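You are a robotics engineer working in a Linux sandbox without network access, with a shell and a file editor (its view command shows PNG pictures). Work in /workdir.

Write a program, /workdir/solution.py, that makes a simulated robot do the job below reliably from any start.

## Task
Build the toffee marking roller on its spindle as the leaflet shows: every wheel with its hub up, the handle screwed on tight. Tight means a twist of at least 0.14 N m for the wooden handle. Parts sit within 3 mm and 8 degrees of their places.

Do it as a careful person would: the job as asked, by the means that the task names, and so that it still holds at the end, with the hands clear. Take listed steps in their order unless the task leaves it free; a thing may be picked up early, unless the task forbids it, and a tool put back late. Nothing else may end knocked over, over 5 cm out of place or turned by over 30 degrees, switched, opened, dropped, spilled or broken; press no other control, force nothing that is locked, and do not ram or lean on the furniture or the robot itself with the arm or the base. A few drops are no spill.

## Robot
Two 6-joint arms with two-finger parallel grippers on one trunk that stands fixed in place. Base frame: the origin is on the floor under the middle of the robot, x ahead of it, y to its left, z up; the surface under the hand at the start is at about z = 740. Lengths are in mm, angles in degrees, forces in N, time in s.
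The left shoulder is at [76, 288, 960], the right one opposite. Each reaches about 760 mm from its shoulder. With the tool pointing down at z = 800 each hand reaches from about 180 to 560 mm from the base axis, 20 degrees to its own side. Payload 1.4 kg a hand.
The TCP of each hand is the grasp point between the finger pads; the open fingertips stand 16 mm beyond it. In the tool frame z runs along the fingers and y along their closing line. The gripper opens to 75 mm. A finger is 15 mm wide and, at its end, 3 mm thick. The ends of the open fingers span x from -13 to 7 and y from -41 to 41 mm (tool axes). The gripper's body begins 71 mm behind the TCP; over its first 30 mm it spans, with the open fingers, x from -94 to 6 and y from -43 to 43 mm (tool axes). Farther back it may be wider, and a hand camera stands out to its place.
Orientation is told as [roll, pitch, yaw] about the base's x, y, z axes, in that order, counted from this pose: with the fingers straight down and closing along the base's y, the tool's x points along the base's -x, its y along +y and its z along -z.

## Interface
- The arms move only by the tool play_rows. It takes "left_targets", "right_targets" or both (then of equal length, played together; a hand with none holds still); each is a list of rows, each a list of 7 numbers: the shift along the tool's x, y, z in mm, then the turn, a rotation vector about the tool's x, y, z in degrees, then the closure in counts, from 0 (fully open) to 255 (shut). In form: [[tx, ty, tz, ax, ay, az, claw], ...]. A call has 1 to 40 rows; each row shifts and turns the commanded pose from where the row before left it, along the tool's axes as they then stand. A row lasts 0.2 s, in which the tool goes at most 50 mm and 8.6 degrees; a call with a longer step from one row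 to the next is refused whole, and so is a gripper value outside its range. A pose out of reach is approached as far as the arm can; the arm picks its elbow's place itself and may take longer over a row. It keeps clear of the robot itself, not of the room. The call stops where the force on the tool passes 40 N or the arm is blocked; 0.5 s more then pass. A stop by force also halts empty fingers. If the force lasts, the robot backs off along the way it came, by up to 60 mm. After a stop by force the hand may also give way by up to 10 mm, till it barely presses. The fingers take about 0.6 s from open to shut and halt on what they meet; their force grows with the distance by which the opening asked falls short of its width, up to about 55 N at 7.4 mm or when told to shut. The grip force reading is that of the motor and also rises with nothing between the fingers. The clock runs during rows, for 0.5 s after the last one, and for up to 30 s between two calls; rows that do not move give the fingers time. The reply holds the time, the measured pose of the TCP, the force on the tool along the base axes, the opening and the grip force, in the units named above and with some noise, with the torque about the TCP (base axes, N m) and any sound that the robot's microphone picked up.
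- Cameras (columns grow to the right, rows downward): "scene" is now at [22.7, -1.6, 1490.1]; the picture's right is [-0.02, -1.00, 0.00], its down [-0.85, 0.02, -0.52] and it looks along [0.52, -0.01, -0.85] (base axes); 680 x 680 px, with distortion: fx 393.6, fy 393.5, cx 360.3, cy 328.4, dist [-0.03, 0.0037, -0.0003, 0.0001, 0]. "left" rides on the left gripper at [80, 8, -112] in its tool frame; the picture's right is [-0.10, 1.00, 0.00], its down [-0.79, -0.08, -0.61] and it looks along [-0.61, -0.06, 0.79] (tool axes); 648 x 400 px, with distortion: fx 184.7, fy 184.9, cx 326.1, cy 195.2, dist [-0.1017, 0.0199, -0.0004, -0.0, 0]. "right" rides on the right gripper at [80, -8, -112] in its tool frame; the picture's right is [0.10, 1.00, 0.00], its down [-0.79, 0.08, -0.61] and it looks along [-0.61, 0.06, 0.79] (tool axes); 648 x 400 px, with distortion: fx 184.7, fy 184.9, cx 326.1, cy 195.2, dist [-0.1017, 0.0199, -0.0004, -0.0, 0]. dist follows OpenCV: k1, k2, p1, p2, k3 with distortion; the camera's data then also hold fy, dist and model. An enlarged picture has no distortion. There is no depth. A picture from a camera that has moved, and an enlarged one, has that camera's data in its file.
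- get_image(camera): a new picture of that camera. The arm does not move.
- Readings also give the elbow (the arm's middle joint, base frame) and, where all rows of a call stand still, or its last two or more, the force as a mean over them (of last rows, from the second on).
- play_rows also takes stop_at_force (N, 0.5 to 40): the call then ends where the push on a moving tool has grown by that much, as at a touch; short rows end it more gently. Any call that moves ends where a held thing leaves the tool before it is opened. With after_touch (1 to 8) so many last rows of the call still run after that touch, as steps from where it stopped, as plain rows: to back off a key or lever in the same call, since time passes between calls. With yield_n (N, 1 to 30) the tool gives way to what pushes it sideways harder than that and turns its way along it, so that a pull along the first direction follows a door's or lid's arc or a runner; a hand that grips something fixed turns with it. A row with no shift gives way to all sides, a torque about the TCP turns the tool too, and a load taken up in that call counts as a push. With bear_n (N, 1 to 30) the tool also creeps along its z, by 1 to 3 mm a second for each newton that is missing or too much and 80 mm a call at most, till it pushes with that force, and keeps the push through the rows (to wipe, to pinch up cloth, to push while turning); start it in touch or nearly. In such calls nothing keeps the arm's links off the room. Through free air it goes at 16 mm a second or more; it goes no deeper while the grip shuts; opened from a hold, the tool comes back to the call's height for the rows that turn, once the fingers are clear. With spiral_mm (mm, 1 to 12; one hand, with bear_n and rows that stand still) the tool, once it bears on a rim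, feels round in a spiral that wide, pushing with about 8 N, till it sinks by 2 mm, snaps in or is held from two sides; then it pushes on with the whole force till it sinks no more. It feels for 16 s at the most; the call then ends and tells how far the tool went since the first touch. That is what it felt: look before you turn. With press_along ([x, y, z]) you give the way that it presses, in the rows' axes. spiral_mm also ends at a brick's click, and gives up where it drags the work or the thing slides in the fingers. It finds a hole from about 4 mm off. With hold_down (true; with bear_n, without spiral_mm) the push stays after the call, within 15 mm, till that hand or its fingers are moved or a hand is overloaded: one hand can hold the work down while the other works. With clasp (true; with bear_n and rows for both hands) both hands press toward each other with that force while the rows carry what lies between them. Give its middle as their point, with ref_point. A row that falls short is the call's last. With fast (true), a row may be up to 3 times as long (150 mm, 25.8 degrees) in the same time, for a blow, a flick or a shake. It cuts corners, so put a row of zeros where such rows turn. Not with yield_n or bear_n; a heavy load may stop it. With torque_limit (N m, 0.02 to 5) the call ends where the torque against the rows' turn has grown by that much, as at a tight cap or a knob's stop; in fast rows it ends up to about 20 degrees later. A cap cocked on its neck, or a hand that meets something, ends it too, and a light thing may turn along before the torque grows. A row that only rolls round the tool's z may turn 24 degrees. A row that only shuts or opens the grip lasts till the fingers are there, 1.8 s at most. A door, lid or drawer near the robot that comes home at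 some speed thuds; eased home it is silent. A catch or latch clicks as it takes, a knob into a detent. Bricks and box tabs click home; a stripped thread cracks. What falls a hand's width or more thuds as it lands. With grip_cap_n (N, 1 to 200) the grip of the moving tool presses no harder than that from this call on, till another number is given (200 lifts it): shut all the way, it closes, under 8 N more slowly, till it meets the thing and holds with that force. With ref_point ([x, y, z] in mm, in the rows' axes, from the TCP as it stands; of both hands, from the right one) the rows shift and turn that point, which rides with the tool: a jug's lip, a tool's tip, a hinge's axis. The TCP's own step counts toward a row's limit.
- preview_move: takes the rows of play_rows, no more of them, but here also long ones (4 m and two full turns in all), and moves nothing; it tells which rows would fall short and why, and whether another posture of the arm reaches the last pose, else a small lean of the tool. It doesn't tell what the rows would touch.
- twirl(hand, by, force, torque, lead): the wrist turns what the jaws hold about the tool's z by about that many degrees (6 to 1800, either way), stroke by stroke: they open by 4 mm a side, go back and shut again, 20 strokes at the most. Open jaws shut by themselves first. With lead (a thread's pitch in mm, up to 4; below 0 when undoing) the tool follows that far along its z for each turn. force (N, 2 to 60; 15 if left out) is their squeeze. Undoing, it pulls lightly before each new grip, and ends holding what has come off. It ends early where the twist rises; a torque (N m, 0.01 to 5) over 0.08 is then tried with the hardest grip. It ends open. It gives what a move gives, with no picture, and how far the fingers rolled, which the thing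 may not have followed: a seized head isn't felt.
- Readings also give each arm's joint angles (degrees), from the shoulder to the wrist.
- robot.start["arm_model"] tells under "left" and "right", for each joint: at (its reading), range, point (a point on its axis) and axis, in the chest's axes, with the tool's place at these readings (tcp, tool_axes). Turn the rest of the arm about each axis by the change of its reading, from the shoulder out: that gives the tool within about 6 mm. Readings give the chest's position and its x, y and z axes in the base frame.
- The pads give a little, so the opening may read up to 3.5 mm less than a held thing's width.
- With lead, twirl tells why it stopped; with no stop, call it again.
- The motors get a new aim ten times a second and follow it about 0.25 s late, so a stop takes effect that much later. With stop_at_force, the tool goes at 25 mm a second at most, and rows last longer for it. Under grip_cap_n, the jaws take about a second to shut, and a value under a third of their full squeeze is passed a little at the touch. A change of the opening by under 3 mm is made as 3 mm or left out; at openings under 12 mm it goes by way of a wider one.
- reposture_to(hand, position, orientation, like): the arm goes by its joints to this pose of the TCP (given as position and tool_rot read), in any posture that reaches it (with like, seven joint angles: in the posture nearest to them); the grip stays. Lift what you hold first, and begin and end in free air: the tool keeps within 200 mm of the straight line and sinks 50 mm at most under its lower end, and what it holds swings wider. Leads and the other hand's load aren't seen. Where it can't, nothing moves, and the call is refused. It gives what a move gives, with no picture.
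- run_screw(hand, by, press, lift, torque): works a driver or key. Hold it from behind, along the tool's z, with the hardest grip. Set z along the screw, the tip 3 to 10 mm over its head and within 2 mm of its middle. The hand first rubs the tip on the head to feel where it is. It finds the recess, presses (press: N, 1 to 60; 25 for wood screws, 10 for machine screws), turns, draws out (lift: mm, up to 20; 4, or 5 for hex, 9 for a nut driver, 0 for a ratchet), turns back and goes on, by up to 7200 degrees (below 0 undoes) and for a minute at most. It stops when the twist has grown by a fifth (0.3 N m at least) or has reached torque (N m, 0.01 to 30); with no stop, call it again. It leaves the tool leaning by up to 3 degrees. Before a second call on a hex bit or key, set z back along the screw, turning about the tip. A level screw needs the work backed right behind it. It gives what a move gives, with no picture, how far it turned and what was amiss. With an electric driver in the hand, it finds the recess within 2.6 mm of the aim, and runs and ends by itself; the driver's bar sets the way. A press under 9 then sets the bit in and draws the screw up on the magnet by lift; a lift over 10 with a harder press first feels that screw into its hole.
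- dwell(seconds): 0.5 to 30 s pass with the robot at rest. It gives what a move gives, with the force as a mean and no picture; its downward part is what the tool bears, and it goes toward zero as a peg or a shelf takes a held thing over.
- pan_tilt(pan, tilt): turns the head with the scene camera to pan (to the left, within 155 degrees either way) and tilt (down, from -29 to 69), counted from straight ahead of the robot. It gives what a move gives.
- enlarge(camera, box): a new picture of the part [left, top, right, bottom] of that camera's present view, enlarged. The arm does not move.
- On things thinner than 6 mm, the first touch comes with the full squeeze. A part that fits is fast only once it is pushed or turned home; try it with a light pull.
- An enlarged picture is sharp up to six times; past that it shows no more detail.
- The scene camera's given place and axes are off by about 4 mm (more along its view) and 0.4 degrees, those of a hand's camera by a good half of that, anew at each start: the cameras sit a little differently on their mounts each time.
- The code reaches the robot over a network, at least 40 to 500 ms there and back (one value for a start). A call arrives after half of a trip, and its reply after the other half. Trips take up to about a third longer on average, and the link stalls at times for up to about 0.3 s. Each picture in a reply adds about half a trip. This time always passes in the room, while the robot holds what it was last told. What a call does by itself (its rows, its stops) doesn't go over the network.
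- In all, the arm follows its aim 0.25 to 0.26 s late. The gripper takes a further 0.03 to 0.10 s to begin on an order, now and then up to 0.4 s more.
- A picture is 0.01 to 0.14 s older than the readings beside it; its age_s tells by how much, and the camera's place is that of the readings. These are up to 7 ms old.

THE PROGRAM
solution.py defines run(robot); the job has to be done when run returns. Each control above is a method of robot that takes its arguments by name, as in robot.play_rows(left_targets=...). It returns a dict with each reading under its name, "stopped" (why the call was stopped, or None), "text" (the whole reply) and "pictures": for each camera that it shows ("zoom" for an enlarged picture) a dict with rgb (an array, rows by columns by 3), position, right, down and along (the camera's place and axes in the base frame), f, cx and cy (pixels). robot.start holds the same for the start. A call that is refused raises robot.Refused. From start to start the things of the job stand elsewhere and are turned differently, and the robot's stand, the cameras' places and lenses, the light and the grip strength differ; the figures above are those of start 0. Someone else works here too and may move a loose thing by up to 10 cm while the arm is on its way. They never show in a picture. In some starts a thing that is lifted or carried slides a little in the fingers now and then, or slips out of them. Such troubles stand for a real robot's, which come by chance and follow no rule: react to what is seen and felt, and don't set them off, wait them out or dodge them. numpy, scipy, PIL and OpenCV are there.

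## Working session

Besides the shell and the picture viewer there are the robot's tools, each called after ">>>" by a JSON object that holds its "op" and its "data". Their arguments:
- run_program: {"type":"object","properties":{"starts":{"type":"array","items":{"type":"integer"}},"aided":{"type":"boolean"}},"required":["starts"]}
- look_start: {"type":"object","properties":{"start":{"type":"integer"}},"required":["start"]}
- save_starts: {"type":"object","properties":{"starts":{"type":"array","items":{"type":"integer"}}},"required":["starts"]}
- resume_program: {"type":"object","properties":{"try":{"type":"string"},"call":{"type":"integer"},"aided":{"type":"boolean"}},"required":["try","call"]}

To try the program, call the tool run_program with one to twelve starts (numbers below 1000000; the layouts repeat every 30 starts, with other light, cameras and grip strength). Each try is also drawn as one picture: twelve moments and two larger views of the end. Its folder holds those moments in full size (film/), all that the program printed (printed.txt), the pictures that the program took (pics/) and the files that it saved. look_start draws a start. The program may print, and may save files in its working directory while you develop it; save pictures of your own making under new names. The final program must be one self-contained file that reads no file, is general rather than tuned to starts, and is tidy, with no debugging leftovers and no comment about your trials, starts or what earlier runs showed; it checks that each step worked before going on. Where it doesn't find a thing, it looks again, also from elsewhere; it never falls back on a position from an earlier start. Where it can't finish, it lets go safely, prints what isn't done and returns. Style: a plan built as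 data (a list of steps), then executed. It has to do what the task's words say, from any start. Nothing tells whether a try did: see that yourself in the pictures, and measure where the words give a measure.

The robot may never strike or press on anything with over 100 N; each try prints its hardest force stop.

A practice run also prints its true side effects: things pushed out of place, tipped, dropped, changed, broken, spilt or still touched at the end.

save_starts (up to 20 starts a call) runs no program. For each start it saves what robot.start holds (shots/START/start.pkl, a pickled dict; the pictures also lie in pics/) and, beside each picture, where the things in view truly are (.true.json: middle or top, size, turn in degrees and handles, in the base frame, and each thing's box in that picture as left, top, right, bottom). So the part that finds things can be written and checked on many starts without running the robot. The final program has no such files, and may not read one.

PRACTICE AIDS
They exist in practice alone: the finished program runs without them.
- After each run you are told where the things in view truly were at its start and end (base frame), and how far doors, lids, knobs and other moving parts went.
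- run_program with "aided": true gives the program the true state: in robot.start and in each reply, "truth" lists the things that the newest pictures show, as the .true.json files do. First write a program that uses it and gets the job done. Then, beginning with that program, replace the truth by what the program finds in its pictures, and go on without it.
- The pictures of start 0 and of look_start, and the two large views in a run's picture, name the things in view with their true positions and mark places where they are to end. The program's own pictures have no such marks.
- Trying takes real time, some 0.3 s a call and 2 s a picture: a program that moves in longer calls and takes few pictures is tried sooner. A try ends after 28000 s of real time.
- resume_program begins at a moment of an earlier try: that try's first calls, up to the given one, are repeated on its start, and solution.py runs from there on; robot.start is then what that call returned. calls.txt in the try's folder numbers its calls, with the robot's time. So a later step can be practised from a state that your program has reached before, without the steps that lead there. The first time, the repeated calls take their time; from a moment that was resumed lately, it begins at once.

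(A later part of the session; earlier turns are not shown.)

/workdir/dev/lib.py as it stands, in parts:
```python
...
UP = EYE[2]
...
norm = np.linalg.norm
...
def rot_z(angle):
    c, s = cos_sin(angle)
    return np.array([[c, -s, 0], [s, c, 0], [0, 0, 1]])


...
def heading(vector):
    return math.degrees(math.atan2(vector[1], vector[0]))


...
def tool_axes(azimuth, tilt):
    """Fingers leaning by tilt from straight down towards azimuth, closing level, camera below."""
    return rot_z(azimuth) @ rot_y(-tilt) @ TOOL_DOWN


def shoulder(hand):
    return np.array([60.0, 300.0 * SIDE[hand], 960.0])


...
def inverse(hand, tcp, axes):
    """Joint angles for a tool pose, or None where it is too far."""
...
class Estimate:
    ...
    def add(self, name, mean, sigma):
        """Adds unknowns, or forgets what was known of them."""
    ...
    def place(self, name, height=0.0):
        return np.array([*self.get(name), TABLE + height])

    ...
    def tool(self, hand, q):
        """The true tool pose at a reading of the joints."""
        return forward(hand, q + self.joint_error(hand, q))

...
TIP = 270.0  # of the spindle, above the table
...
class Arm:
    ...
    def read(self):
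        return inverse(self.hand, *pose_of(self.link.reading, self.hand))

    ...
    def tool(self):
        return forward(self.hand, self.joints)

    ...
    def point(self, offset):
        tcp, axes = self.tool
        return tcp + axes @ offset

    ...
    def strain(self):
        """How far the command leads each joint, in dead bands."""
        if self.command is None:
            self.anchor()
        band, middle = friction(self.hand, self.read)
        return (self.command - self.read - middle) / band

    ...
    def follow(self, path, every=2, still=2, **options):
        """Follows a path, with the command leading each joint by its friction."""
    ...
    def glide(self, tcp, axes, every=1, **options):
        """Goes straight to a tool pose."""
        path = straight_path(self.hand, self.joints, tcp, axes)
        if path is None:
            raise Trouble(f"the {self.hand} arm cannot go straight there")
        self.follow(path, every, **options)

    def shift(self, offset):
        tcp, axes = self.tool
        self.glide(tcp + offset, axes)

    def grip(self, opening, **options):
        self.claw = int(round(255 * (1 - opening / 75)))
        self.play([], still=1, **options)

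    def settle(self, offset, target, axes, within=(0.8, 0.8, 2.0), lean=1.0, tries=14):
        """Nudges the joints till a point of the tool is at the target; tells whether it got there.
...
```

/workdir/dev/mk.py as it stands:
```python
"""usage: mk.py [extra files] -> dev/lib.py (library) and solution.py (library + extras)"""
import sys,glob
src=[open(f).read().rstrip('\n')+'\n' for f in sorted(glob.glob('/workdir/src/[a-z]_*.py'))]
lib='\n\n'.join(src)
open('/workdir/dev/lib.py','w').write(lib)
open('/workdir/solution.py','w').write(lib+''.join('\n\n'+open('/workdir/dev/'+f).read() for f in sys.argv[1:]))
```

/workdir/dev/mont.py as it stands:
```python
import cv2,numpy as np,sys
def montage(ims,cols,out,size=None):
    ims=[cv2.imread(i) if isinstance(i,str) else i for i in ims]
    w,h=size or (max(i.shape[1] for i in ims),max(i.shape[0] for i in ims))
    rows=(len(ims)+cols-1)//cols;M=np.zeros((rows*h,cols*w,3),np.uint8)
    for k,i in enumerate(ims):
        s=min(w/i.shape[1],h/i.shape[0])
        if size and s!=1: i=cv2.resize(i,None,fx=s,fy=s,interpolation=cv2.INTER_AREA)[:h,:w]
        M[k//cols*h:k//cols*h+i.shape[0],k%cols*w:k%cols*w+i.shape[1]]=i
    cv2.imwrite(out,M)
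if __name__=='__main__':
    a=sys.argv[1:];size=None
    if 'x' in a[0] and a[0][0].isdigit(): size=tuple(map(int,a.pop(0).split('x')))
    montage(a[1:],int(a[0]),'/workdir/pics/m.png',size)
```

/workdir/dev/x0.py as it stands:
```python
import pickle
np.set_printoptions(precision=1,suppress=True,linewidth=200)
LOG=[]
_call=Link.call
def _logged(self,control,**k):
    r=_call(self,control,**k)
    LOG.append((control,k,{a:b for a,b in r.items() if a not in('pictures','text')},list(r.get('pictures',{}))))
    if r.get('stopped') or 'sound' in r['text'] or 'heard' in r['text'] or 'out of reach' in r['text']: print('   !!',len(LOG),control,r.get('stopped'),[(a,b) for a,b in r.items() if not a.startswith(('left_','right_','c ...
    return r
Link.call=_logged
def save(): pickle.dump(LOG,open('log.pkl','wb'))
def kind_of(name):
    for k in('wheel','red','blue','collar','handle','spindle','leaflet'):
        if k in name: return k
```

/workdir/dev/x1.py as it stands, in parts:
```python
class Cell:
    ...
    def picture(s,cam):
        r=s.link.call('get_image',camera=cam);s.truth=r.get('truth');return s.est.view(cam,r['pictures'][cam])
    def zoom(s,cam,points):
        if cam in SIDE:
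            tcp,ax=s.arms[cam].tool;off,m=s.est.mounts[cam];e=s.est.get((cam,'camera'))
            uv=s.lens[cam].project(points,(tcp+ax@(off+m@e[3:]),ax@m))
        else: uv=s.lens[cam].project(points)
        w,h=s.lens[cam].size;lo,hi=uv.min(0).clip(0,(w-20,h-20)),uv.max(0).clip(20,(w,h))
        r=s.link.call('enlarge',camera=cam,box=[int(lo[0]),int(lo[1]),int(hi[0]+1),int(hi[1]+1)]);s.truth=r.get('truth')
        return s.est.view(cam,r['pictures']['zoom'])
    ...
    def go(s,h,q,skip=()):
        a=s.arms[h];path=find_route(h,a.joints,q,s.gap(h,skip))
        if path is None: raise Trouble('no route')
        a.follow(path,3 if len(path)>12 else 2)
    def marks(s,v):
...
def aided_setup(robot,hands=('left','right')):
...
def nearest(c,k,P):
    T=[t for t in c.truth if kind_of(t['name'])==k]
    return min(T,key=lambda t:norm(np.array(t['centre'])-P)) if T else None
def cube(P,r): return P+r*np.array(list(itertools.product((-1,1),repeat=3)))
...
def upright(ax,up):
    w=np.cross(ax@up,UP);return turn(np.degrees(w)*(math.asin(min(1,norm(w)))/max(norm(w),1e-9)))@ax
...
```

```bash
cd /workdir/dev; cat > x4.py <<'E'
def hinfo(c,h,tag=''):
    a=c.arms[h];c.zoom(h,cube(a.point(np.zeros(3)),50));t=nearest(c,'handle',a.tool[0]);sp=nearest(c,'spindle',a.tool[0]);r=c.link.reading
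    print(tag,len(LOG),'H',t['centre'],t['yaw'],t['tilt'],'S',sp and (sp['centre'],sp['yaw'],sp['tilt']),'az',round(heading(a.tool[1][:,2]),1),'z',round(a.tool[0][2],1),'F',r[h+'_ft_force'],r[h+'_ft_torque'][2],'w',a.opening,a.strain())
    return t
def pick_handle(c,h):
    a=c.arms[h];name,az=c.handle;P=c.est.place(name,12);R=tool_axes(az,0);d=rot_z(az)[:,0]
    G=P+d*7+UP*5.7;a.grip(46)
    c.go(h,inverse(h,G+(0,0,50),R));c.marks(c.picture(h));a.glide(G+(0,0,12),R);print(a.settle(np.zeros(3),G+(0,0,5),R,(2,2,2.5)),a.settle(np.zeros(3),G+(0,0,1),R,(2,2,1.6)))
    a.grip(0);tcp,ax=a.tool;foot=(P-41*d-tcp)@ax*(1,0,1);up=d@ax*(1,0,1);up/=norm(up);print(a.opening,foot,up)
    del c.parts[name];a.shift((0,0,60));a.load=np.array([[*foot+up*s,15] for s in(10,30,50,70)]);hinfo(c,h,'lifted')
    return foot,up
def mount_handle(c,h,foot,up,az):
    a=c.arms[h];R=upright(tool_axes(az,90),up);T=c.est.place('spindle',TIP)
    c.go(h,inverse(h,T+(0,0,35)-R@foot,R));a.glide(T+(0,0,10)-R@foot,R)
    for i in range(2):
        t=hinfo(c,h,'hover');corr=t['centre']-a.point(foot+up*41);print(corr)
        print(a.settle(foot,T+(0,0,5)-corr,R,(.7,.7,2),1.))
    a.settle(foot,T+(0,0,-3)-corr,R,(1,1,2),1.,4);hinfo(c,h,'in')
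    a.glide(T+(0,0,-12)-corr-R@foot,R);hinfo(c,h,'press')
    return T-corr
def arc(h,axis,tcp,R,by,dz=0):
    n=int(abs(by)/3)+1
    return [inverse(h,axis+rot_z(by*i/n)@(tcp-axis)+UP*dz*i/n,rot_z(by*i/n)@R) for i in range(1,n+1)]
def run(robot):
    try:
        c=aided_setup(robot,['right']);S=c.est.place('spindle');h='right';a=c.arms[h]
        foot,up=pick_handle(c,h);az=heading(S-shoulder(h))+40
        axis=mount_handle(c,h,foot,up,az)
        tcp,R=a.tool
        for s in range(14):
            z=a.tool[0][2]-tcp[2]
            for k in range(3):
                a.follow(arc(h,axis,axis+rot_z(-30*k)@(tcp-axis)+UP*(z-3),rot_z(-30*k)@R,-30),2)
                if s<2 or k==2: hinfo(c,h,f'turn{s}')
            a.grip(48)
            if s<2: hinfo(c,h,'open')
            a.follow(arc(h,axis,axis+rot_z(-90)@(tcp-axis),rot_z(-90)@R,90),2);a.grip(0)
            if s<2: hinfo(c,h,'shut')
    finally: save()
E
python3 mk.py x0.py x1.py x4.py
```

```text
(no output)
```

>>> {"op": "run_program", "data": {"starts": [0], "aided": true}}

```text
start 0: the program ran to its end; ended at 248 s after 152 calls; force stops 0; side effects: tm handle is still touched; picture: runs/014_start0/film.png
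truly, at the start (base frame, mm): brass marking wheel middle [404.0, 76.0, 747.0], turned -44.0 degrees; long red spacer middle [369.0, -265.0, 753.0], turned -95.0 degrees; brass marking wheel middle [341.0, 189.0, 747.0], turned 127.0 degrees; short blue spacer middle [625.0, -231.0, 747.0], turned -19.0 degrees; brass marking wheel middle [516.0, -238.0, 747.0], turned -44.0 degrees; short blue spacer middle [527.0, 52.0, 747.0], turned -118.0 degrees; brass marking wheel middle [565.0, 231.0, 747.0], turned 149.0 degrees; long red spacer middle [440.0, -137.0, 753.0], turned -33.0 degrees; brass marking wheel middle [624.0, 86.0, 747.0], turned 55.0 degrees; steel collar middle [699.0, -186.0, 745.0], turned -147.0 degrees; wooden handle middle [351.0, -159.0, 752.0], turned 133.0 degrees; roller spindle middle [530.0, -50.0, 881.0], turned -90.0 degrees
truly, at the end (base frame, mm): brass marking wheel middle [404.0, 76.0, 747.0], turned -44.0 degrees; long red spacer middle [369.0, -265.0, 753.0], turned -95.0 degrees; brass marking wheel middle [341.0, 189.0, 747.0], turned 127.0 degrees; short blue spacer middle [625.0, -231.0, 747.0], turned -19.0 degrees; brass marking wheel middle [516.0, -238.0, 747.0], turned -44.0 degrees; short blue spacer middle [527.0, 52.0, 747.0], turned -118.0 degrees; brass marking wheel middle [565.0, 231.0, 747.0], turned 149.0 degrees; long red spacer middle [440.0, -137.0, 753.0], turned -33.0 degrees; brass marking wheel middle [624.0, 86.0, 747.0], turned 55.0 degrees; steel collar middle [699.0, -186.0, 745.0], turned -147.0 degrees; wooden handle middle [529.0, -50.0, 1038.0], turned 70.0 degrees; roller spindle middle [530.0, -50.0, 881.0], turned -92.0 degrees; marking roller leaflet middle [840.0, 96.0, 873.0], turned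 -86.0 degrees
.0, 0) az 8.5 z 1047.3 F [-2.4, -3.4, -0.4] 0.12 w 23.4 [ 1.   1.1 -1.2  1.5  1.7  0.3]
turn1 63 H [532.0, -51.0, 1042.0] 69.0 1 S ([531.0, -50.0, 881.0], -91.0, 1) az -21.5 z 1047.4 F [-3.4, -3.5, -0.6] 0.1 w 23.4 [ 1.1  1.1 -1.   1.3  1.7 -0.2]
open 65 H [530.0, -50.0, 1042.0] 70.0 0 S ([530.0, -50.0, 881.0], -91.0, 0) az -22.2 z 1043.4 F [-4.0, -5.2, -0.6] 0.06 w 48.3 [ 0.8  1.  -1.1  0.7  0.9 -0.4]
shut 68 H [530.0, -50.0, 1042.0] 69.0 0 S ([530.0, -50.0, 881.0], -91.0, 0) az 67.9 z 1046.9 F [-5.3, 0.4, -0.5] -0.06 w 23.5 [-0.9  0.9 -1.1  1.1 -0.9  0.6]
turn2 72 H [532.0, -50.0, 1042.0] -21.0 0 S ([531.0, -50.0, 881.0], -92.0, 0) az -21.6 z 1046.3 F [-3.4, -3.8, 0.3] 0.08 w 23.4 [ 0.8  1.  -0.7  1.1  1.5 -0.1]
turn3 79 H [531.0, -50.0, 1042.0] -111.0 0 S ([531.0, -50.0, 881.0], -92.0, 0) az -21.4 z 1046.9 F [-3.9, -4.5, -0.3] 0.13 w 23.4 [ 0.9  1.1 -1.1  1.3  1.7 -0.2]
turn4 86 H [532.0, -50.0, 1041.0] 160.0 0 S ([531.0, -50.0, 881.0], -92.0, 0) az -21.3 z 1047.4 F [-3.3, -4.6, 0.4] 0.1 w 23.4 [ 0.9  1.1 -1.   1.3  1.8  0.1]
turn5 93 H [532.0, -50.0, 1041.0] 69.0 1 S ([531.0, -50.0, 881.0], -91.0, 0) az -21.4 z 1047.7 F [-2.5, -4.6, -0.8] 0.11 w 23.4 [ 1.   1.2 -1.   1.2  1.7 -0.2]
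turn6 100 H [530.0, -49.0, 1041.0] -20.0 0 S ([530.0, -49.0, 881.0], -92.0, 0) az -21.2 z 1048.4 F [-2.9, -3.3, -0.4] 0.09 w 23.4 [ 0.6  1.2 -0.9  1.1  1.8 -0.2]
turn7 107 H [530.0, -49.0, 1040.0] -111.0 0 S ([530.0, -49.0, 881.0], -92.0, 0) az -21.4 z 1048.0 F [-3.3, -4.5, -0.4] 0.06 w 23.4 [ 0.5  1.1 -0.8  1.1  1.6 -0.1]
turn8 114 H [530.0, -48.0, 1040.0] 160.0 0 S ([530.0, -49.0, 881.0], -92.0, 0) az -20.8 z 1048.1 F [-2.8, -4.8, -0.1] 0.1 w 23.4 [ 0.4  1.3 -1.4  1.5  2.1  0.2]
turn9 121 H [531.0, -50.0, 1039.0] 70.0 0 S ([530.0, -50.0, 881.0], -92.0, 0) az -21.2 z 1048.3 F [-2.1, -3.7, -0.2] 0.12 w 23.4 [ 1.   1.2 -1.1  1.   1.9 -0.4]
turn10 128 H [530.0, -49.0, 1039.0] -20.0 0 S ([530.0, -50.0, 881.0], -92.0, 0) az -21.1 z 1047.7 F [-3.3, -3.8, 0.6] 0.08 w 23.4 [ 0.9  1.3 -1.2  1.1  2.  -0.3]
turn11 135 H [530.0, -49.0, 1039.0] -110.0 0 S ([530.0, -49.0, 881.0], -92.0, 0) az -21.0 z 1049.9 F [-2.4, -3.3, 0.5] 0.1 w 23.4 [ 0.4  1.3 -1.3  1.5  1.9  0.2]
turn12 142 H [530.0, -48.0, 1038.0] 160.0 0 S ([530.0, -49.0, 881.0], -92.0, 0) az -20.7 z 1049.2 F [-2.1, -4.2, -1.1] 0.06 w 23.4 [ 0.6  1.3 -1.6  1.6  2.2  0.2]
turn13 149 H [530.0, -49.0, 1038.0] 70.0 0 S ([530.0, -49.0, 881.0], -92.0, 0) az -21.0 z 1048.0 F [-2.6, -5.4, 0.2] 0.07 w 23.4 [ 0.4  1.3 -1.5  1.6  1.9  0.1]
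```

```bash
cd /workdir; head -32 runs/014_start0/printed.txt; python3 dev/mont.py 430x266 3 $(ls runs/014_start0/pics/*.png | tail -n +11 | head -9)
```

```text
finger right 0.96 [ 0.5 -2.5  0.5]
finger right 0.91 [ 0.6 -0.6  0.5]
[-0.   0.   0.   1.3  0.3  3.5]
marks 6
marks 4
marks 4
marks 4
marks 5
True True
23.4 [47.3  0.   7. ] [-1. -0.  0.]
lifted 32 H [348.0, -160.0, 809.0] 27.0 90 S ([530.0, -50.0, 881.0], -90.0, 0) az -158.5 z 816.5 F [0.4, -0.8, -3.1] 0.03 w 23.4 [ 0.  -1.3 -1.3  0.9 -0.2  0.3]
hover 35 H [530.0, -48.0, 1059.0] -112.0 0 S ([530.0, -50.0, 881.0], -90.0, 0) az 68.2 z 1063.6 F [0.1, 0.3, 1.7] -0.05 w 23.4 [-1.1  0.7  1.2 -1.6 -0.9  0.8]
[-0.2  1.4  1.8]
True
hover 40 H [530.0, -49.0, 1055.0] -112.0 0 S ([530.0, -50.0, 881.0], -90.0, 0) az 68.0 z 1060.3 F [0.8, 0.6, 0.5] -0.02 w 23.4 [-0.6  0.3  0.4 -0.3 -0.4 -0.3]
[0.1 1.2 1.1]
True
in 44 H [530.0, -49.0, 1048.0] -112.0 0 S ([530.0, -50.0, 881.0], -90.0, 0) az 68.0 z 1053.4 F [-1.0, -0.4, -0.5] -0.02 w 23.4 [-0.5  0.3  0.3 -0.3 -0.3  0.4]
press 46 H [530.0, -51.0, 1043.0] -112.0 0 S ([530.0, -50.0, 881.0], -90.0, 0) az 67.8 z 1048.1 F [-0.2, -0.4, 3.8] -0.08 w 23.4 [-0.6  1.3  1.1 -1.1 -1.1  0.4]
turn0 48 H [529.0, -49.0, 1043.0] -141.0 0 S ([530.0, -50.0, 881.0], -91.0, 0) az 38.7 z 1049.0 F [3.9, 1.6, 2.0] 0.09 w 23.4 [ 0.5 -0.9  1.5 -1.2  1.7 -0.5]
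turn0 50 H [529.0, -50.0, 1043.0] -172.0 0 S ([530.0, -50.0, 881.0], -93.0, 0) az 8.3 z 1047.9 F [-2.0, -2.3, -0.4] 0.08 w 23.4 [ 0.7  1.1 -1.   1.3  1.4  0.3]
turn0 52 H [531.0, -50.0, 1043.0] 159.0 0 S ([530.0, -50.0, 881.0], -92.0, 0) az -21.6 z 1047.6 F [-3.5, -3.8, -0.8] 0.07 w 23.4 [ 0.9  1.1 -0.9  1.3  1.5  0. ]
open 54 H [530.0, -50.0, 1043.0] 159.0 0 S ([530.0, -50.0, 881.0], -92.0, 0) az -22.4 z 1044.9 F [-3.8, -4.3, 0.5] 0.04 w 48.3 [ 0.9  0.9 -0.8  0.8  0.8 -0. ]
shut 57 H [529.0, -50.0, 1043.0] 159.0 0 S ([530.0, -50.0, 881.0], -92.0, 0) az 67.7 z 1047.9 F [-5.3, -0.3, -1.3] -0.07 w 23.4 [-0.9  1.1 -1.3  1.1 -1.1  0.7]
turn1 59 H [530.0, -48.0, 1043.0] 130.0 0 S ([530.0, -49.0, 881.0], -92.0, 0) az 38.9 z 1049.0 F [2.6, 1.3, 1.3] 0.1 w 23.4 [ 0.8 -1.   1.5 -1.   2.  -0.6]
turn1 61 H [531.0, -50.0, 1043.0] 100.0 0 S ([530.0, -50.0, 881.0], -92.0, 0) az 8.5 z 1047.3 F [-2.4, -3.4, -0.4] 0.12 w 23.4 [ 1.   1.1 -1.2  1.5  1.7  0.3]
turn1 63 H [532.0, -51.0, 1042.0] 69.0 1 S ([531.0, -50.0, 881.0], -91.0, 1) az -21.5 z 1047.4 F [-3.4, -3.5, -0.6] 0.1 w 23.4 [ 1.1  1.1 -1.   1.3  1.7 -0.2]
open 65 H [530.0, -50.0, 1042.0] 70.0 0 S ([530.0, -50.0, 881.0], -91.0, 0) az -22.2 z 1043.4 F [-4.0, -5.2, -0.6] 0.06 w 48.3 [ 0.8  1.  -1.1  0.7  0.9 -0.4]
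shut 68 H [530.0, -50.0, 1042.0] 69.0 0 S ([530.0, -50.0, 881.0], -91.0, 0) az 67.9 z 1046.9 F [-5.3, 0.4, -0.5] -0.06 w 23.5 [-0.9  0.9 -1.1  1.1 -0.9  0.6]
turn2 72 H [532.0, -50.0, 1042.0] -21.0 0 S ([531.0, -50.0, 881.0], -92.0, 0) az -21.6 z 1046.3 F [-3.4, -3.8, 0.3] 0.08 w 23.4 [ 0.8  1.  -0.7  1.1  1.5 -0.1]
turn3 79 H [531.0, -50.0, 1042.0] -111.0 0 S ([531.0, -50.0, 881.0], -92.0, 0) az -21.4 z 1046.9 F [-3.9, -4.5, -0.3] 0.13 w 23.4 [ 0.9  1.1 -1.1  1.3  1.7 -0.2]
turn4 86 H [532.0, -50.0, 1041.0] 160.0 0 S ([531.0, -50.0, 881.0], -92.0, 0) az -21.3 z 1047.4 F [-3.3, -4.6, 0.4] 0.1 w 23.4 [ 0.9  1.1 -1.   1.3  1.8  0.1]
```

View /workdir/pics/m.png

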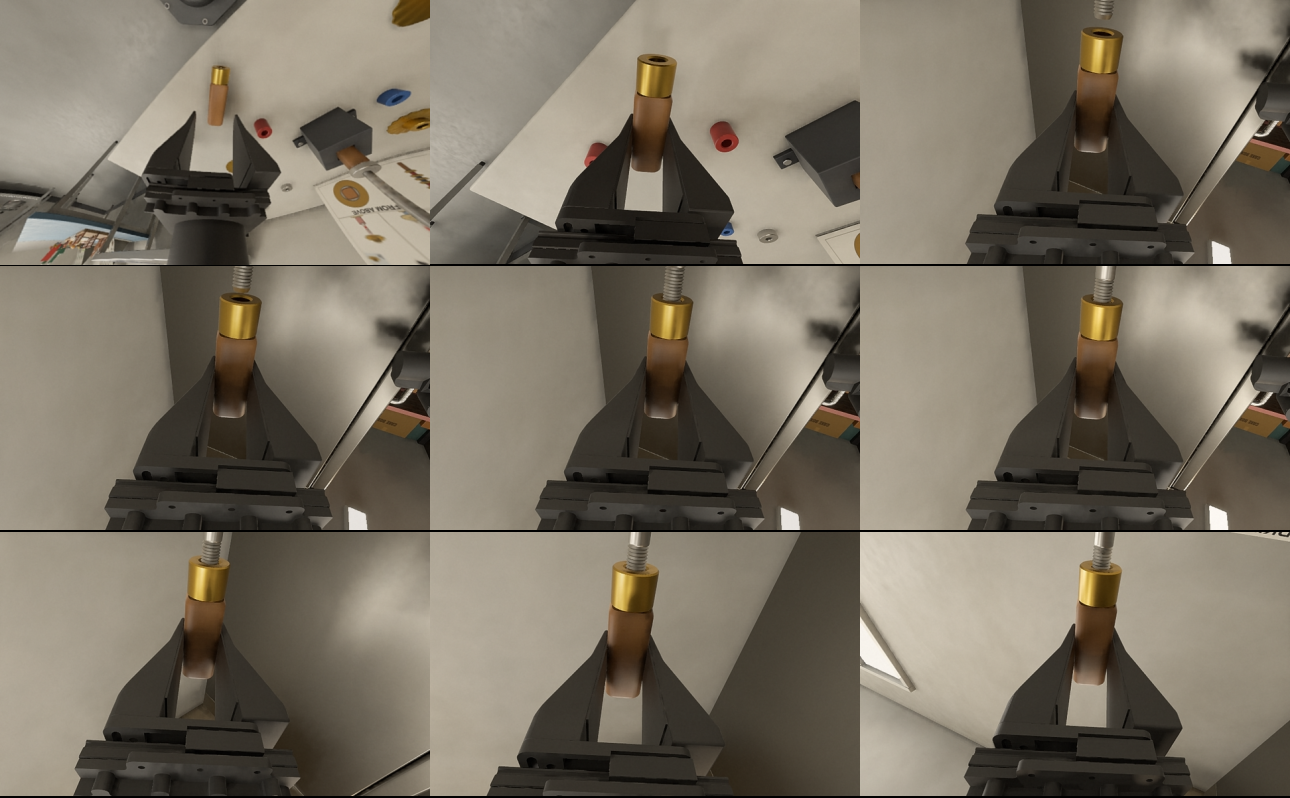

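View /workdir/runs/014_start0/film.png

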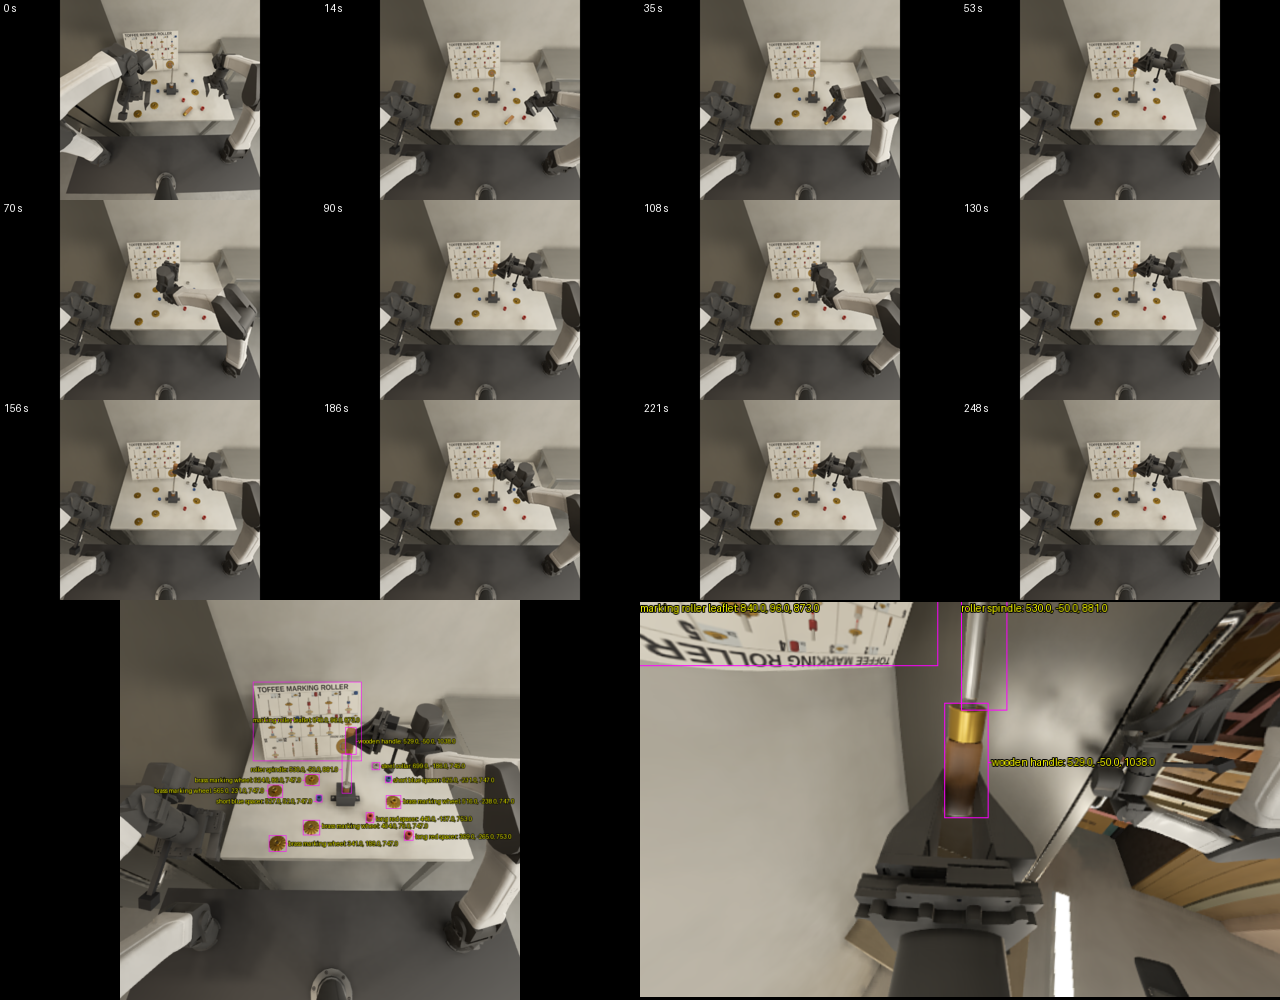

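```bash
cd /workdir/dev; python3 - <<'E'
s=open('x4.py').read().split('def run(robot)')[0];open('x4.py','w').write(s)
E
cat > x5.py <<'E'
def run(robot):
    try:
        c=aided_setup(robot,['right']);S=c.est.place('spindle');h='right';a=c.arms[h]
        foot,up=pick_handle(c,h);az=heading(S-shoulder(h))+40
        axis=mount_handle(c,h,foot,up,az)
        tcp,R=a.tool
        for s in range(34):
            z=a.tool[0][2]-tcp[2]
            try: a.follow(arc(h,axis,tcp+UP*(z-3),R,-90),1,torque_limit=.25)
            except Stopped as e:
                hinfo(c,h,'stop');break
            if s%4==3 or s>16: hinfo(c,h,f'turn{s}')
            a.grip(48)
            a.follow(arc(h,axis,axis+rot_z(-90)@(tcp-axis),rot_z(-90)@R,90),2);a.grip(0)
        p,Rr=a.tool
        for k in range(1,22):
            a.follow([inverse(h,axis+rot_z(-2*k)@(p-axis),rot_z(-2*k)@Rr)],1);hinfo(c,h,f'more{2*k}')
        a.grip(48)
    finally: save()
E
python3 mk.py x0.py x1.py x4.py x5.py
```

```text
(no output)
```

>>> {"op": "run_program", "data": {"starts": [0], "aided": true}}

```text
start 0: the program ran to its end; ended at 115 s after 96 calls; force stops 0; side effects: none; picture: runs/015_start0/film.png
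truly, at the start (base frame, mm): brass marking wheel middle [404.0, 76.0, 747.0], turned -44.0 degrees; long red spacer middle [369.0, -265.0, 753.0], turned -95.0 degrees; brass marking wheel middle [341.0, 189.0, 747.0], turned 127.0 degrees; short blue spacer middle [625.0, -231.0, 747.0], turned -19.0 degrees; brass marking wheel middle [516.0, -238.0, 747.0], turned -44.0 degrees; short blue spacer middle [527.0, 52.0, 747.0], turned -118.0 degrees; brass marking wheel middle [565.0, 231.0, 747.0], turned 149.0 degrees; long red spacer middle [440.0, -137.0, 753.0], turned -33.0 degrees; brass marking wheel middle [624.0, 86.0, 747.0], turned 55.0 degrees; steel collar middle [699.0, -186.0, 745.0], turned -147.0 degrees; wooden handle middle [351.0, -159.0, 752.0], turned 133.0 degrees; roller spindle middle [530.0, -50.0, 881.0], turned -90.0 degrees
truly, at the end (base frame, mm): brass marking wheel middle [404.0, 76.0, 747.0], turned -44.0 degrees; long red spacer middle [369.0, -265.0, 753.0], turned -95.0 degrees; brass marking wheel middle [341.0, 189.0, 747.0], turned 127.0 degrees; short blue spacer middle [625.0, -231.0, 747.0], turned -19.0 degrees; brass marking wheel middle [516.0, -238.0, 747.0], turned -44.0 degrees; short blue spacer middle [527.0, 52.0, 747.0], turned -118.0 degrees; brass marking wheel middle [565.0, 231.0, 747.0], turned 149.0 degrees; long red spacer middle [440.0, -137.0, 753.0], turned -33.0 degrees; brass marking wheel middle [624.0, 86.0, 747.0], turned 55.0 degrees; steel collar middle [699.0, -186.0, 745.0], turned -147.0 degrees; wooden handle middle [530.0, -50.0, 1042.0], turned 85.0 degrees; roller spindle middle [530.0, -50.0, 881.0], turned -93.0 degrees; marking roller leaflet middle [840.0, 96.0, 873.0], turned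 -86.0 degrees
-50.0, 881.0], -92.0, 0) az 24.8 z 1049.3 F [1.8, -0.5, 0.7] 0.09 w 23.2 [ 2.2 -0.1  0.9 -1.   2.8 -0.5]
more14 67 H [531.0, -49.0, 1043.0] 113.0 0 S ([530.0, -50.0, 881.0], -92.0, 0) az 22.5 z 1048.7 F [-3.6, -2.6, 0.5] 0.12 w 23.2 [ 1.7  1.1 -0.8 -0.9  2.4 -0.5]
more16 69 H [531.0, -49.0, 1043.0] 112.0 0 S ([530.0, -50.0, 881.0], -92.0, 0) az 20.9 z 1048.6 F [-3.1, -3.3, 0.3] 0.05 w 23.2 [ 2.1  1.2 -1.3 -0.1  2.9 -0.9]
more18 71 H [530.0, -49.0, 1043.0] 109.0 0 S ([530.0, -50.0, 881.0], -92.0, 0) az 18.6 z 1048.2 F [-3.0, -3.0, -1.0] 0.09 w 23.2 [ 1.6  1.2 -1.5  1.   2.5 -0.9]
more20 73 H [531.0, -49.0, 1043.0] 107.0 0 S ([530.0, -50.0, 881.0], -92.0, 0) az 16.8 z 1048.2 F [-3.1, -3.6, -0.2] 0.1 w 23.2 [ 1.9  1.3 -1.4  0.9  2.8 -0.5]
more22 75 H [531.0, -49.0, 1043.0] 105.0 0 S ([530.0, -50.0, 881.0], -92.0, 0) az 14.6 z 1048.4 F [-3.5, -3.3, -0.9] 0.07 w 23.2 [ 1.7  1.3 -1.4  0.6  2.5 -1. ]
more24 77 H [531.0, -49.0, 1043.0] 104.0 0 S ([530.0, -50.0, 881.0], -93.0, 0) az 13.0 z 1048.4 F [-2.6, -2.8, 1.2] 0.08 w 23.2 [ 2.2  1.4 -1.6  0.5  3.  -1. ]
more26 79 H [530.0, -49.0, 1043.0] 102.0 0 S ([530.0, -50.0, 881.0], -93.0, 0) az 10.9 z 1048.3 F [-3.1, -3.1, -0.9] 0.1 w 23.2 [ 1.9  1.4 -1.8  1.1  2.8 -0.9]
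more28 81 H [530.0, -49.0, 1043.0] 100.0 0 S ([530.0, -50.0, 881.0], -93.0, 0) az 8.9 z 1048.6 F [-3.1, -3.8, -0.7] 0.12 w 23.2 [ 1.8  1.5 -1.8  1.1  2.8 -0.8]
more30 83 H [531.0, -49.0, 1043.0] 98.0 0 S ([530.0, -50.0, 881.0], -92.0, 0) az 6.9 z 1048.3 F [-4.0, -3.5, -1.1] 0.09 w 23.2 [ 1.8  1.5 -1.7  0.9  2.8 -0.6]
more32 85 H [531.0, -49.0, 1043.0] 96.0 0 S ([530.0, -50.0, 881.0], -93.0, 0) az 4.9 z 1048.4 F [-3.4, -3.7, -1.2] 0.13 w 23.2 [ 1.7  1.5 -1.8  0.6  2.8 -1. ]
more34 87 H [530.0, -49.0, 1042.0] 94.0 0 S ([530.0, -50.0, 881.0], -93.0, 0) az 2.9 z 1048.3 F [-3.8, -3.6, -0.3] 0.1 w 23.2 [ 1.6  1.5 -2.   1.1  2.7 -1. ]
more36 89 H [531.0, -49.0, 1043.0] 92.0 0 S ([530.0, -50.0, 881.0], -92.0, 0) az 0.9 z 1048.5 F [-2.2, -4.3, -0.6] 0.11 w 23.2 [ 1.6  1.5 -1.7  0.7  2.7 -1.1]
more38 91 H [531.0, -49.0, 1042.0] 90.0 0 S ([530.0, -50.0, 881.0], -92.0, 0) az -1.1 z 1048.5 F [-4.1, -4.0, -0.3] 0.09 w 23.2 [ 1.5  1.5 -1.8 -0.2  2.7 -1.1]
more40 93 H [530.0, -49.0, 1042.0] 87.0 0 S ([530.0, -50.0, 881.0], -93.0, 0) az -3.3 z 1048.6 F [-3.8, -3.8, 0.3] 0.09 w 23.2 [ 1.   1.5 -1.9  0.4  2.4 -1. ]
more42 95 H [531.0, -49.0, 1042.0] 85.0 0 S ([530.0, -50.0, 881.0], -93.0, 0) az -5.2 z 1048.6 F [-3.2, -4.4, 0.0] 0.09 w 23.2 [ 1.2  1.6 -1.9  0.8  2.5 -1.2]
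```

```bash
cd /workdir; tail -n +17 runs/015_start0/printed.txt | head -24
```

```text
True
in 45 H [530.0, -50.0, 1048.0] -112.0 1 S ([530.0, -50.0, 881.0], -90.0, 0) az 67.9 z 1054.7 F [-0.3, 0.0, -0.8] -0.01 w 23.4 [-0.3  0.3  0.3 -0.3 -0.3  0.3]
press 47 H [530.0, -50.0, 1043.0] -112.0 0 S ([530.0, -50.0, 881.0], -90.0, 0) az 68.2 z 1048.9 F [0.0, -0.7, 4.6] -0.07 w 23.4 [ 0.   1.   1.5 -1.  -0.5  0.1]
   !! 52 play_rows stopped in row 13 (right hand): the torque grew by the amount asked; the commanded pose is now the measured one []
stop 53 H [531.0, -49.0, 1043.0] 126.0 0 S ([530.0, -50.0, 881.0], -91.0, 0) az 35.2 z 1048.9 F [-1.2, 0.4, -1.2] -0.09 w 23.2 [0.  0.1 0.3 0.  0.  0. ]
more2 55 H [531.0, -49.0, 1043.0] 126.0 0 S ([531.0, -50.0, 881.0], -92.0, 0) az 34.9 z 1049.7 F [4.5, 0.5, 0.1] 0.05 w 23.2 [ 2.4 -1.1  1.3 -0.3  3.  -0.4]
more4 57 H [531.0, -49.0, 1043.0] 124.0 0 S ([531.0, -50.0, 881.0], -92.0, 0) az 32.8 z 1049.9 F [3.9, 0.5, 0.6] 0.08 w 23.2 [ 2.2 -1.1  1.3 -1.1  2.9 -1.1]
more6 59 H [532.0, -49.0, 1043.0] 122.0 0 S ([531.0, -49.0, 881.0], -92.0, 0) az 30.8 z 1049.6 F [3.8, 1.0, 0.4] 0.08 w 23.2 [ 2.3 -1.1  1.2 -1.   2.9 -1. ]
more8 61 H [532.0, -49.0, 1043.0] 119.0 0 S ([531.0, -49.0, 881.0], -92.0, 0) az 28.7 z 1049.6 F [2.6, 0.8, 0.8] 0.1 w 23.2 [ 2.1 -1.   1.2 -1.   2.7 -0.9]
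more10 63 H [531.0, -49.0, 1043.0] 117.0 0 S ([531.0, -49.0, 881.0], -92.0, 0) az 26.5 z 1049.8 F [4.4, 2.0, 0.4] 0.06 w 23.2 [ 1.7 -1.   1.1 -1.1  2.4 -0.8]
more12 65 H [531.0, -49.0, 1043.0] 116.0 0 S ([530.0, -50.0, 881.0], -92.0, 0) az 24.8 z 1049.3 F [1.8, -0.5, 0.7] 0.09 w 23.2 [ 2.2 -0.1  0.9 -1.   2.8 -0.5]
more14 67 H [531.0, -49.0, 1043.0] 113.0 0 S ([530.0, -50.0, 881.0], -92.0, 0) az 22.5 z 1048.7 F [-3.6, -2.6, 0.5] 0.12 w 23.2 [ 1.7  1.1 -0.8 -0.9  2.4 -0.5]
more16 69 H [531.0, -49.0, 1043.0] 112.0 0 S ([530.0, -50.0, 881.0], -92.0, 0) az 20.9 z 1048.6 F [-3.1, -3.3, 0.3] 0.05 w 23.2 [ 2.1  1.2 -1.3 -0.1  2.9 -0.9]
more18 71 H [530.0, -49.0, 1043.0] 109.0 0 S ([530.0, -50.0, 881.0], -92.0, 0) az 18.6 z 1048.2 F [-3.0, -3.0, -1.0] 0.09 w 23.2 [ 1.6  1.2 -1.5  1.   2.5 -0.9]
more20 73 H [531.0, -49.0, 1043.0] 107.0 0 S ([530.0, -50.0, 881.0], -92.0, 0) az 16.8 z 1048.2 F [-3.1, -3.6, -0.2] 0.1 w 23.2 [ 1.9  1.3 -1.4  0.9  2.8 -0.5]
more22 75 H [531.0, -49.0, 1043.0] 105.0 0 S ([530.0, -50.0, 881.0], -92.0, 0) az 14.6 z 1048.4 F [-3.5, -3.3, -0.9] 0.07 w 23.2 [ 1.7  1.3 -1.4  0.6  2.5 -1. ]
more24 77 H [531.0, -49.0, 1043.0] 104.0 0 S ([530.0, -50.0, 881.0], -93.0, 0) az 13.0 z 1048.4 F [-2.6, -2.8, 1.2] 0.08 w 23.2 [ 2.2  1.4 -1.6  0.5  3.  -1. ]
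more26 79 H [530.0, -49.0, 1043.0] 102.0 0 S ([530.0, -50.0, 881.0], -93.0, 0) az 10.9 z 1048.3 F [-3.1, -3.1, -0.9] 0.1 w 23.2 [ 1.9  1.4 -1.8  1.1  2.8 -0.9]
more28 81 H [530.0, -49.0, 1043.0] 100.0 0 S ([530.0, -50.0, 881.0], -93.0, 0) az 8.9 z 1048.6 F [-3.1, -3.8, -0.7] 0.12 w 23.2 [ 1.8  1.5 -1.8  1.1  2.8 -0.8]
more30 83 H [531.0, -49.0, 1043.0] 98.0 0 S ([530.0, -50.0, 881.0], -92.0, 0) az 6.9 z 1048.3 F [-4.0, -3.5, -1.1] 0.09 w 23.2 [ 1.8  1.5 -1.7  0.9  2.8 -0.6]
more32 85 H [531.0, -49.0, 1043.0] 96.0 0 S ([530.0, -50.0, 881.0], -93.0, 0) az 4.9 z 1048.4 F [-3.4, -3.7, -1.2] 0.13 w 23.2 [ 1.7  1.5 -1.8  0.6  2.8 -1. ]
more34 87 H [530.0, -49.0, 1042.0] 94.0 0 S ([530.0, -50.0, 881.0], -93.0, 0) az 2.9 z 1048.3 F [-3.8, -3.6, -0.3] 0.1 w 23.2 [ 1.6  1.5 -2.   1.1  2.7 -1. ]
more36 89 H [531.0, -49.0, 1043.0] 92.0 0 S ([530.0, -50.0, 881.0], -92.0, 0) az 0.9 z 1048.5 F [-2.2, -4.3, -0.6] 0.11 w 23.2 [ 1.6  1.5 -1.7  0.7  2.7 -1.1]
more38 91 H [531.0, -49.0, 1042.0] 90.0 0 S ([530.0, -50.0, 881.0], -92.0, 0) az -1.1 z 1048.5 F [-4.1, -4.0, -0.3] 0.09 w 23.2 [ 1.5  1.5 -1.8 -0.2  2.7 -1.1]
```

```bash
cd /workdir/dev; cat > x5.py <<'E'
def run(robot):
    try:
        c=aided_setup(robot,['right']);S=c.est.place('spindle');h='right';a=c.arms[h]
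        foot,up=pick_handle(c,h);az=heading(S-shoulder(h))+40
        axis=mount_handle(c,h,foot,up,az)
        tcp,R=a.tool;cap=200;last=None
        for s in range(40):
            z=a.tool[0][2]-tcp[2];W=[];T=[]
            for k in range(6):
                a.follow(arc(h,axis,axis+rot_z(-15*k)@(tcp-axis)+UP*z,rot_z(-15*k)@R,-15),1);W.append(a.opening);T.append(c.link.reading[h+'_ft_torque'][2])
            c.zoom(h,cube(a.point(np.zeros(3)),50));t=nearest(c,'handle',a.tool[0]);sp=nearest(c,'spindle',a.tool[0])
            if s%4==0 or s>15: print(s,cap,t['centre'][2],t['yaw'],sp and sp['yaw'],W,T,c.link.reading[h+'_finger_force'])
            if max(W)>25.5:
                cap={8:12,12:16,16:22,22:30,30:42,42:200,200:0}[cap]
                if not cap: break
            if s==1: cap=8
            a.grip(48)
            a.follow(arc(h,axis,axis+rot_z(-90)@(tcp-axis),rot_z(-90)@R,90),2);a.grip(0,grip_cap_n=cap)
        a.grip(48)
    finally: save()
E
python3 mk.py x0.py x1.py x4.py x5.py
```

```text
(no output)
```

>>> {"op": "run_program", "data": {"starts": [0], "aided": true}}

```text
start 0: the program crashed; ended at 90 s after 59 calls; force stops 0; side effects: none; picture: runs/016_start0/film.png
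truly, at the start (base frame, mm): brass marking wheel middle [404.0, 76.0, 747.0], turned -44.0 degrees; long red spacer middle [369.0, -265.0, 753.0], turned -95.0 degrees; brass marking wheel middle [341.0, 189.0, 747.0], turned 127.0 degrees; short blue spacer middle [625.0, -231.0, 747.0], turned -19.0 degrees; brass marking wheel middle [516.0, -238.0, 747.0], turned -44.0 degrees; short blue spacer middle [527.0, 52.0, 747.0], turned -118.0 degrees; brass marking wheel middle [565.0, 231.0, 747.0], turned 149.0 degrees; long red spacer middle [440.0, -137.0, 753.0], turned -33.0 degrees; brass marking wheel middle [624.0, 86.0, 747.0], turned 55.0 degrees; steel collar middle [699.0, -186.0, 745.0], turned -147.0 degrees; wooden handle middle [351.0, -159.0, 752.0], turned 133.0 degrees; roller spindle middle [530.0, -50.0, 881.0], turned -90.0 degrees
truly, at the end (base frame, mm): brass marking wheel middle [404.0, 76.0, 747.0], turned -44.0 degrees; long red spacer middle [369.0, -265.0, 753.0], turned -95.0 degrees; brass marking wheel middle [341.0, 189.0, 747.0], turned 127.0 degrees; short blue spacer middle [625.0, -231.0, 747.0], turned -19.0 degrees; brass marking wheel middle [516.0, -238.0, 747.0], turned -44.0 degrees; short blue spacer middle [527.0, 52.0, 747.0], turned -118.0 degrees; brass marking wheel middle [565.0, 231.0, 747.0], turned 149.0 degrees; long red spacer middle [440.0, -137.0, 753.0], turned -33.0 degrees; brass marking wheel middle [624.0, 86.0, 747.0], turned 55.0 degrees; steel collar middle [699.0, -186.0, 745.0], turned -147.0 degrees; wooden handle middle [408.0, -200.0, 752.0], turned 153.0 degrees; roller spindle middle [530.0, -50.0, 881.0], turned -90.0 degrees
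finger right 0.96 [ 0.5 -2.5  0.5]
finger right 0.91 [ 0.6 -0.6  0.5]
[-0.   0.   0.   1.3  0.3  3.5]
marks 6
marks 3
marks 4
marks 4
marks 5
True True
0.0 [47.8 -0.   6.7] [-1.  0. -0.]
lifted 39 H [408.0, -200.0, 752.0] 153.0 90 S ([530.0, -50.0, 881.0], -90.0, 0) az 64.4 z 817.6 F [0.4, 0.9, -2.8] 0.04 w 0.0 [-0.1 -1.1 -1.2  0.8  0.5  0.3]
hover 42 H [408.0, -200.0, 752.0] 153.0 90 S ([530.0, -50.0, 881.0], -90.0, 0) az 68.1 z 1068.6 F [-0.2, 0.1, 1.8] -0.09 w 0.0 [-1.   1.   0.8 -0.5 -0.9 -1. ]
[-121.7 -150.1 -309.8]
False
hover 58 H [408.0, -200.0, 752.0] 153.0 90 S None az 57.5 z 1278.6 F [3.5, 1.6, 2.8] -0.01 w 0.0 [-0.4  0.3 -0.1  0.2  0.  -0.3]
[-156.7 -237.3 -520.3]
   !! 59 play_rows None [('right hand out of reach, approached as far as the arm can', 'row 9 (row 9: joint 3 at its end (1 is at the shoulder); short by 28.0 mm and 1.0 degrees)')]
Traceback (most recent call last):
  File "solution.py", line 1006, in run
    axis=mount_handle(c,h,foot,up,az)
  File "solution.py", line 993, in mount_handle
    print(a.settle(foot,T+(0,0,5)-corr,R,(.7,.7,2),1.))
          ~~~~~~~~^^^^^^^^^^^^^^^^^^^^^^^^^^^^^^^^^^^^
  File "solution.py", line 839, in settle
    self.play([(self.command + 3 * command) / 4, command], still=1)
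    ~~~~~~~~~^^^^^^^^^^^^^^^^^^^^^^^^^^^^^^^^^^^^^^^^^^^^^^^^^^^^^^
  File "solution.py", line 783, in play
    raise Trouble(f"the {self.hand} arm fell short")
<run_path>.Trouble: the right arm fell short
```

```bash
cd /workdir; tail -n +17 runs/016_start0/printed.txt | head -24
```

```text
   !! 59 play_rows None [('right hand out of reach, approached as far as the arm can', 'row 9 (row 9: joint 3 at its end (1 is at the shoulder); short by 28.0 mm and 1.0 degrees)')]
Traceback (most recent call last):
  File "solution.py", line 1006, in run
    axis=mount_handle(c,h,foot,up,az)
  File "solution.py", line 993, in mount_handle
    print(a.settle(foot,T+(0,0,5)-corr,R,(.7,.7,2),1.))
          ~~~~~~~~^^^^^^^^^^^^^^^^^^^^^^^^^^^^^^^^^^^^
  File "solution.py", line 839, in settle
    self.play([(self.command + 3 * command) / 4, command], still=1)
    ~~~~~~~~~^^^^^^^^^^^^^^^^^^^^^^^^^^^^^^^^^^^^^^^^^^^^^^^^^^^^^^
  File "solution.py", line 783, in play
    raise Trouble(f"the {self.hand} arm fell short")
<run_path>.Trouble: the right arm fell short
```

```bash
cd /workdir/dev; python3 - <<'E'
s=open('x4.py').read()
s=s.replace("c.marks(c.picture(h));a.glide","""c.marks(c.picture(h));t=nearest(c,'handle',P)
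    if norm(t['centre']-P)>4: c.est.add(name,t['centre'][:2],[.3,.3]);c.handle=(name,t['yaw']+180);return pick_handle(c,h)
    a.glide""")
open('x4.py','w').write(s)
E
python3 mk.py x0.py x1.py x4.py x5.py
```

```text
(no output)
```

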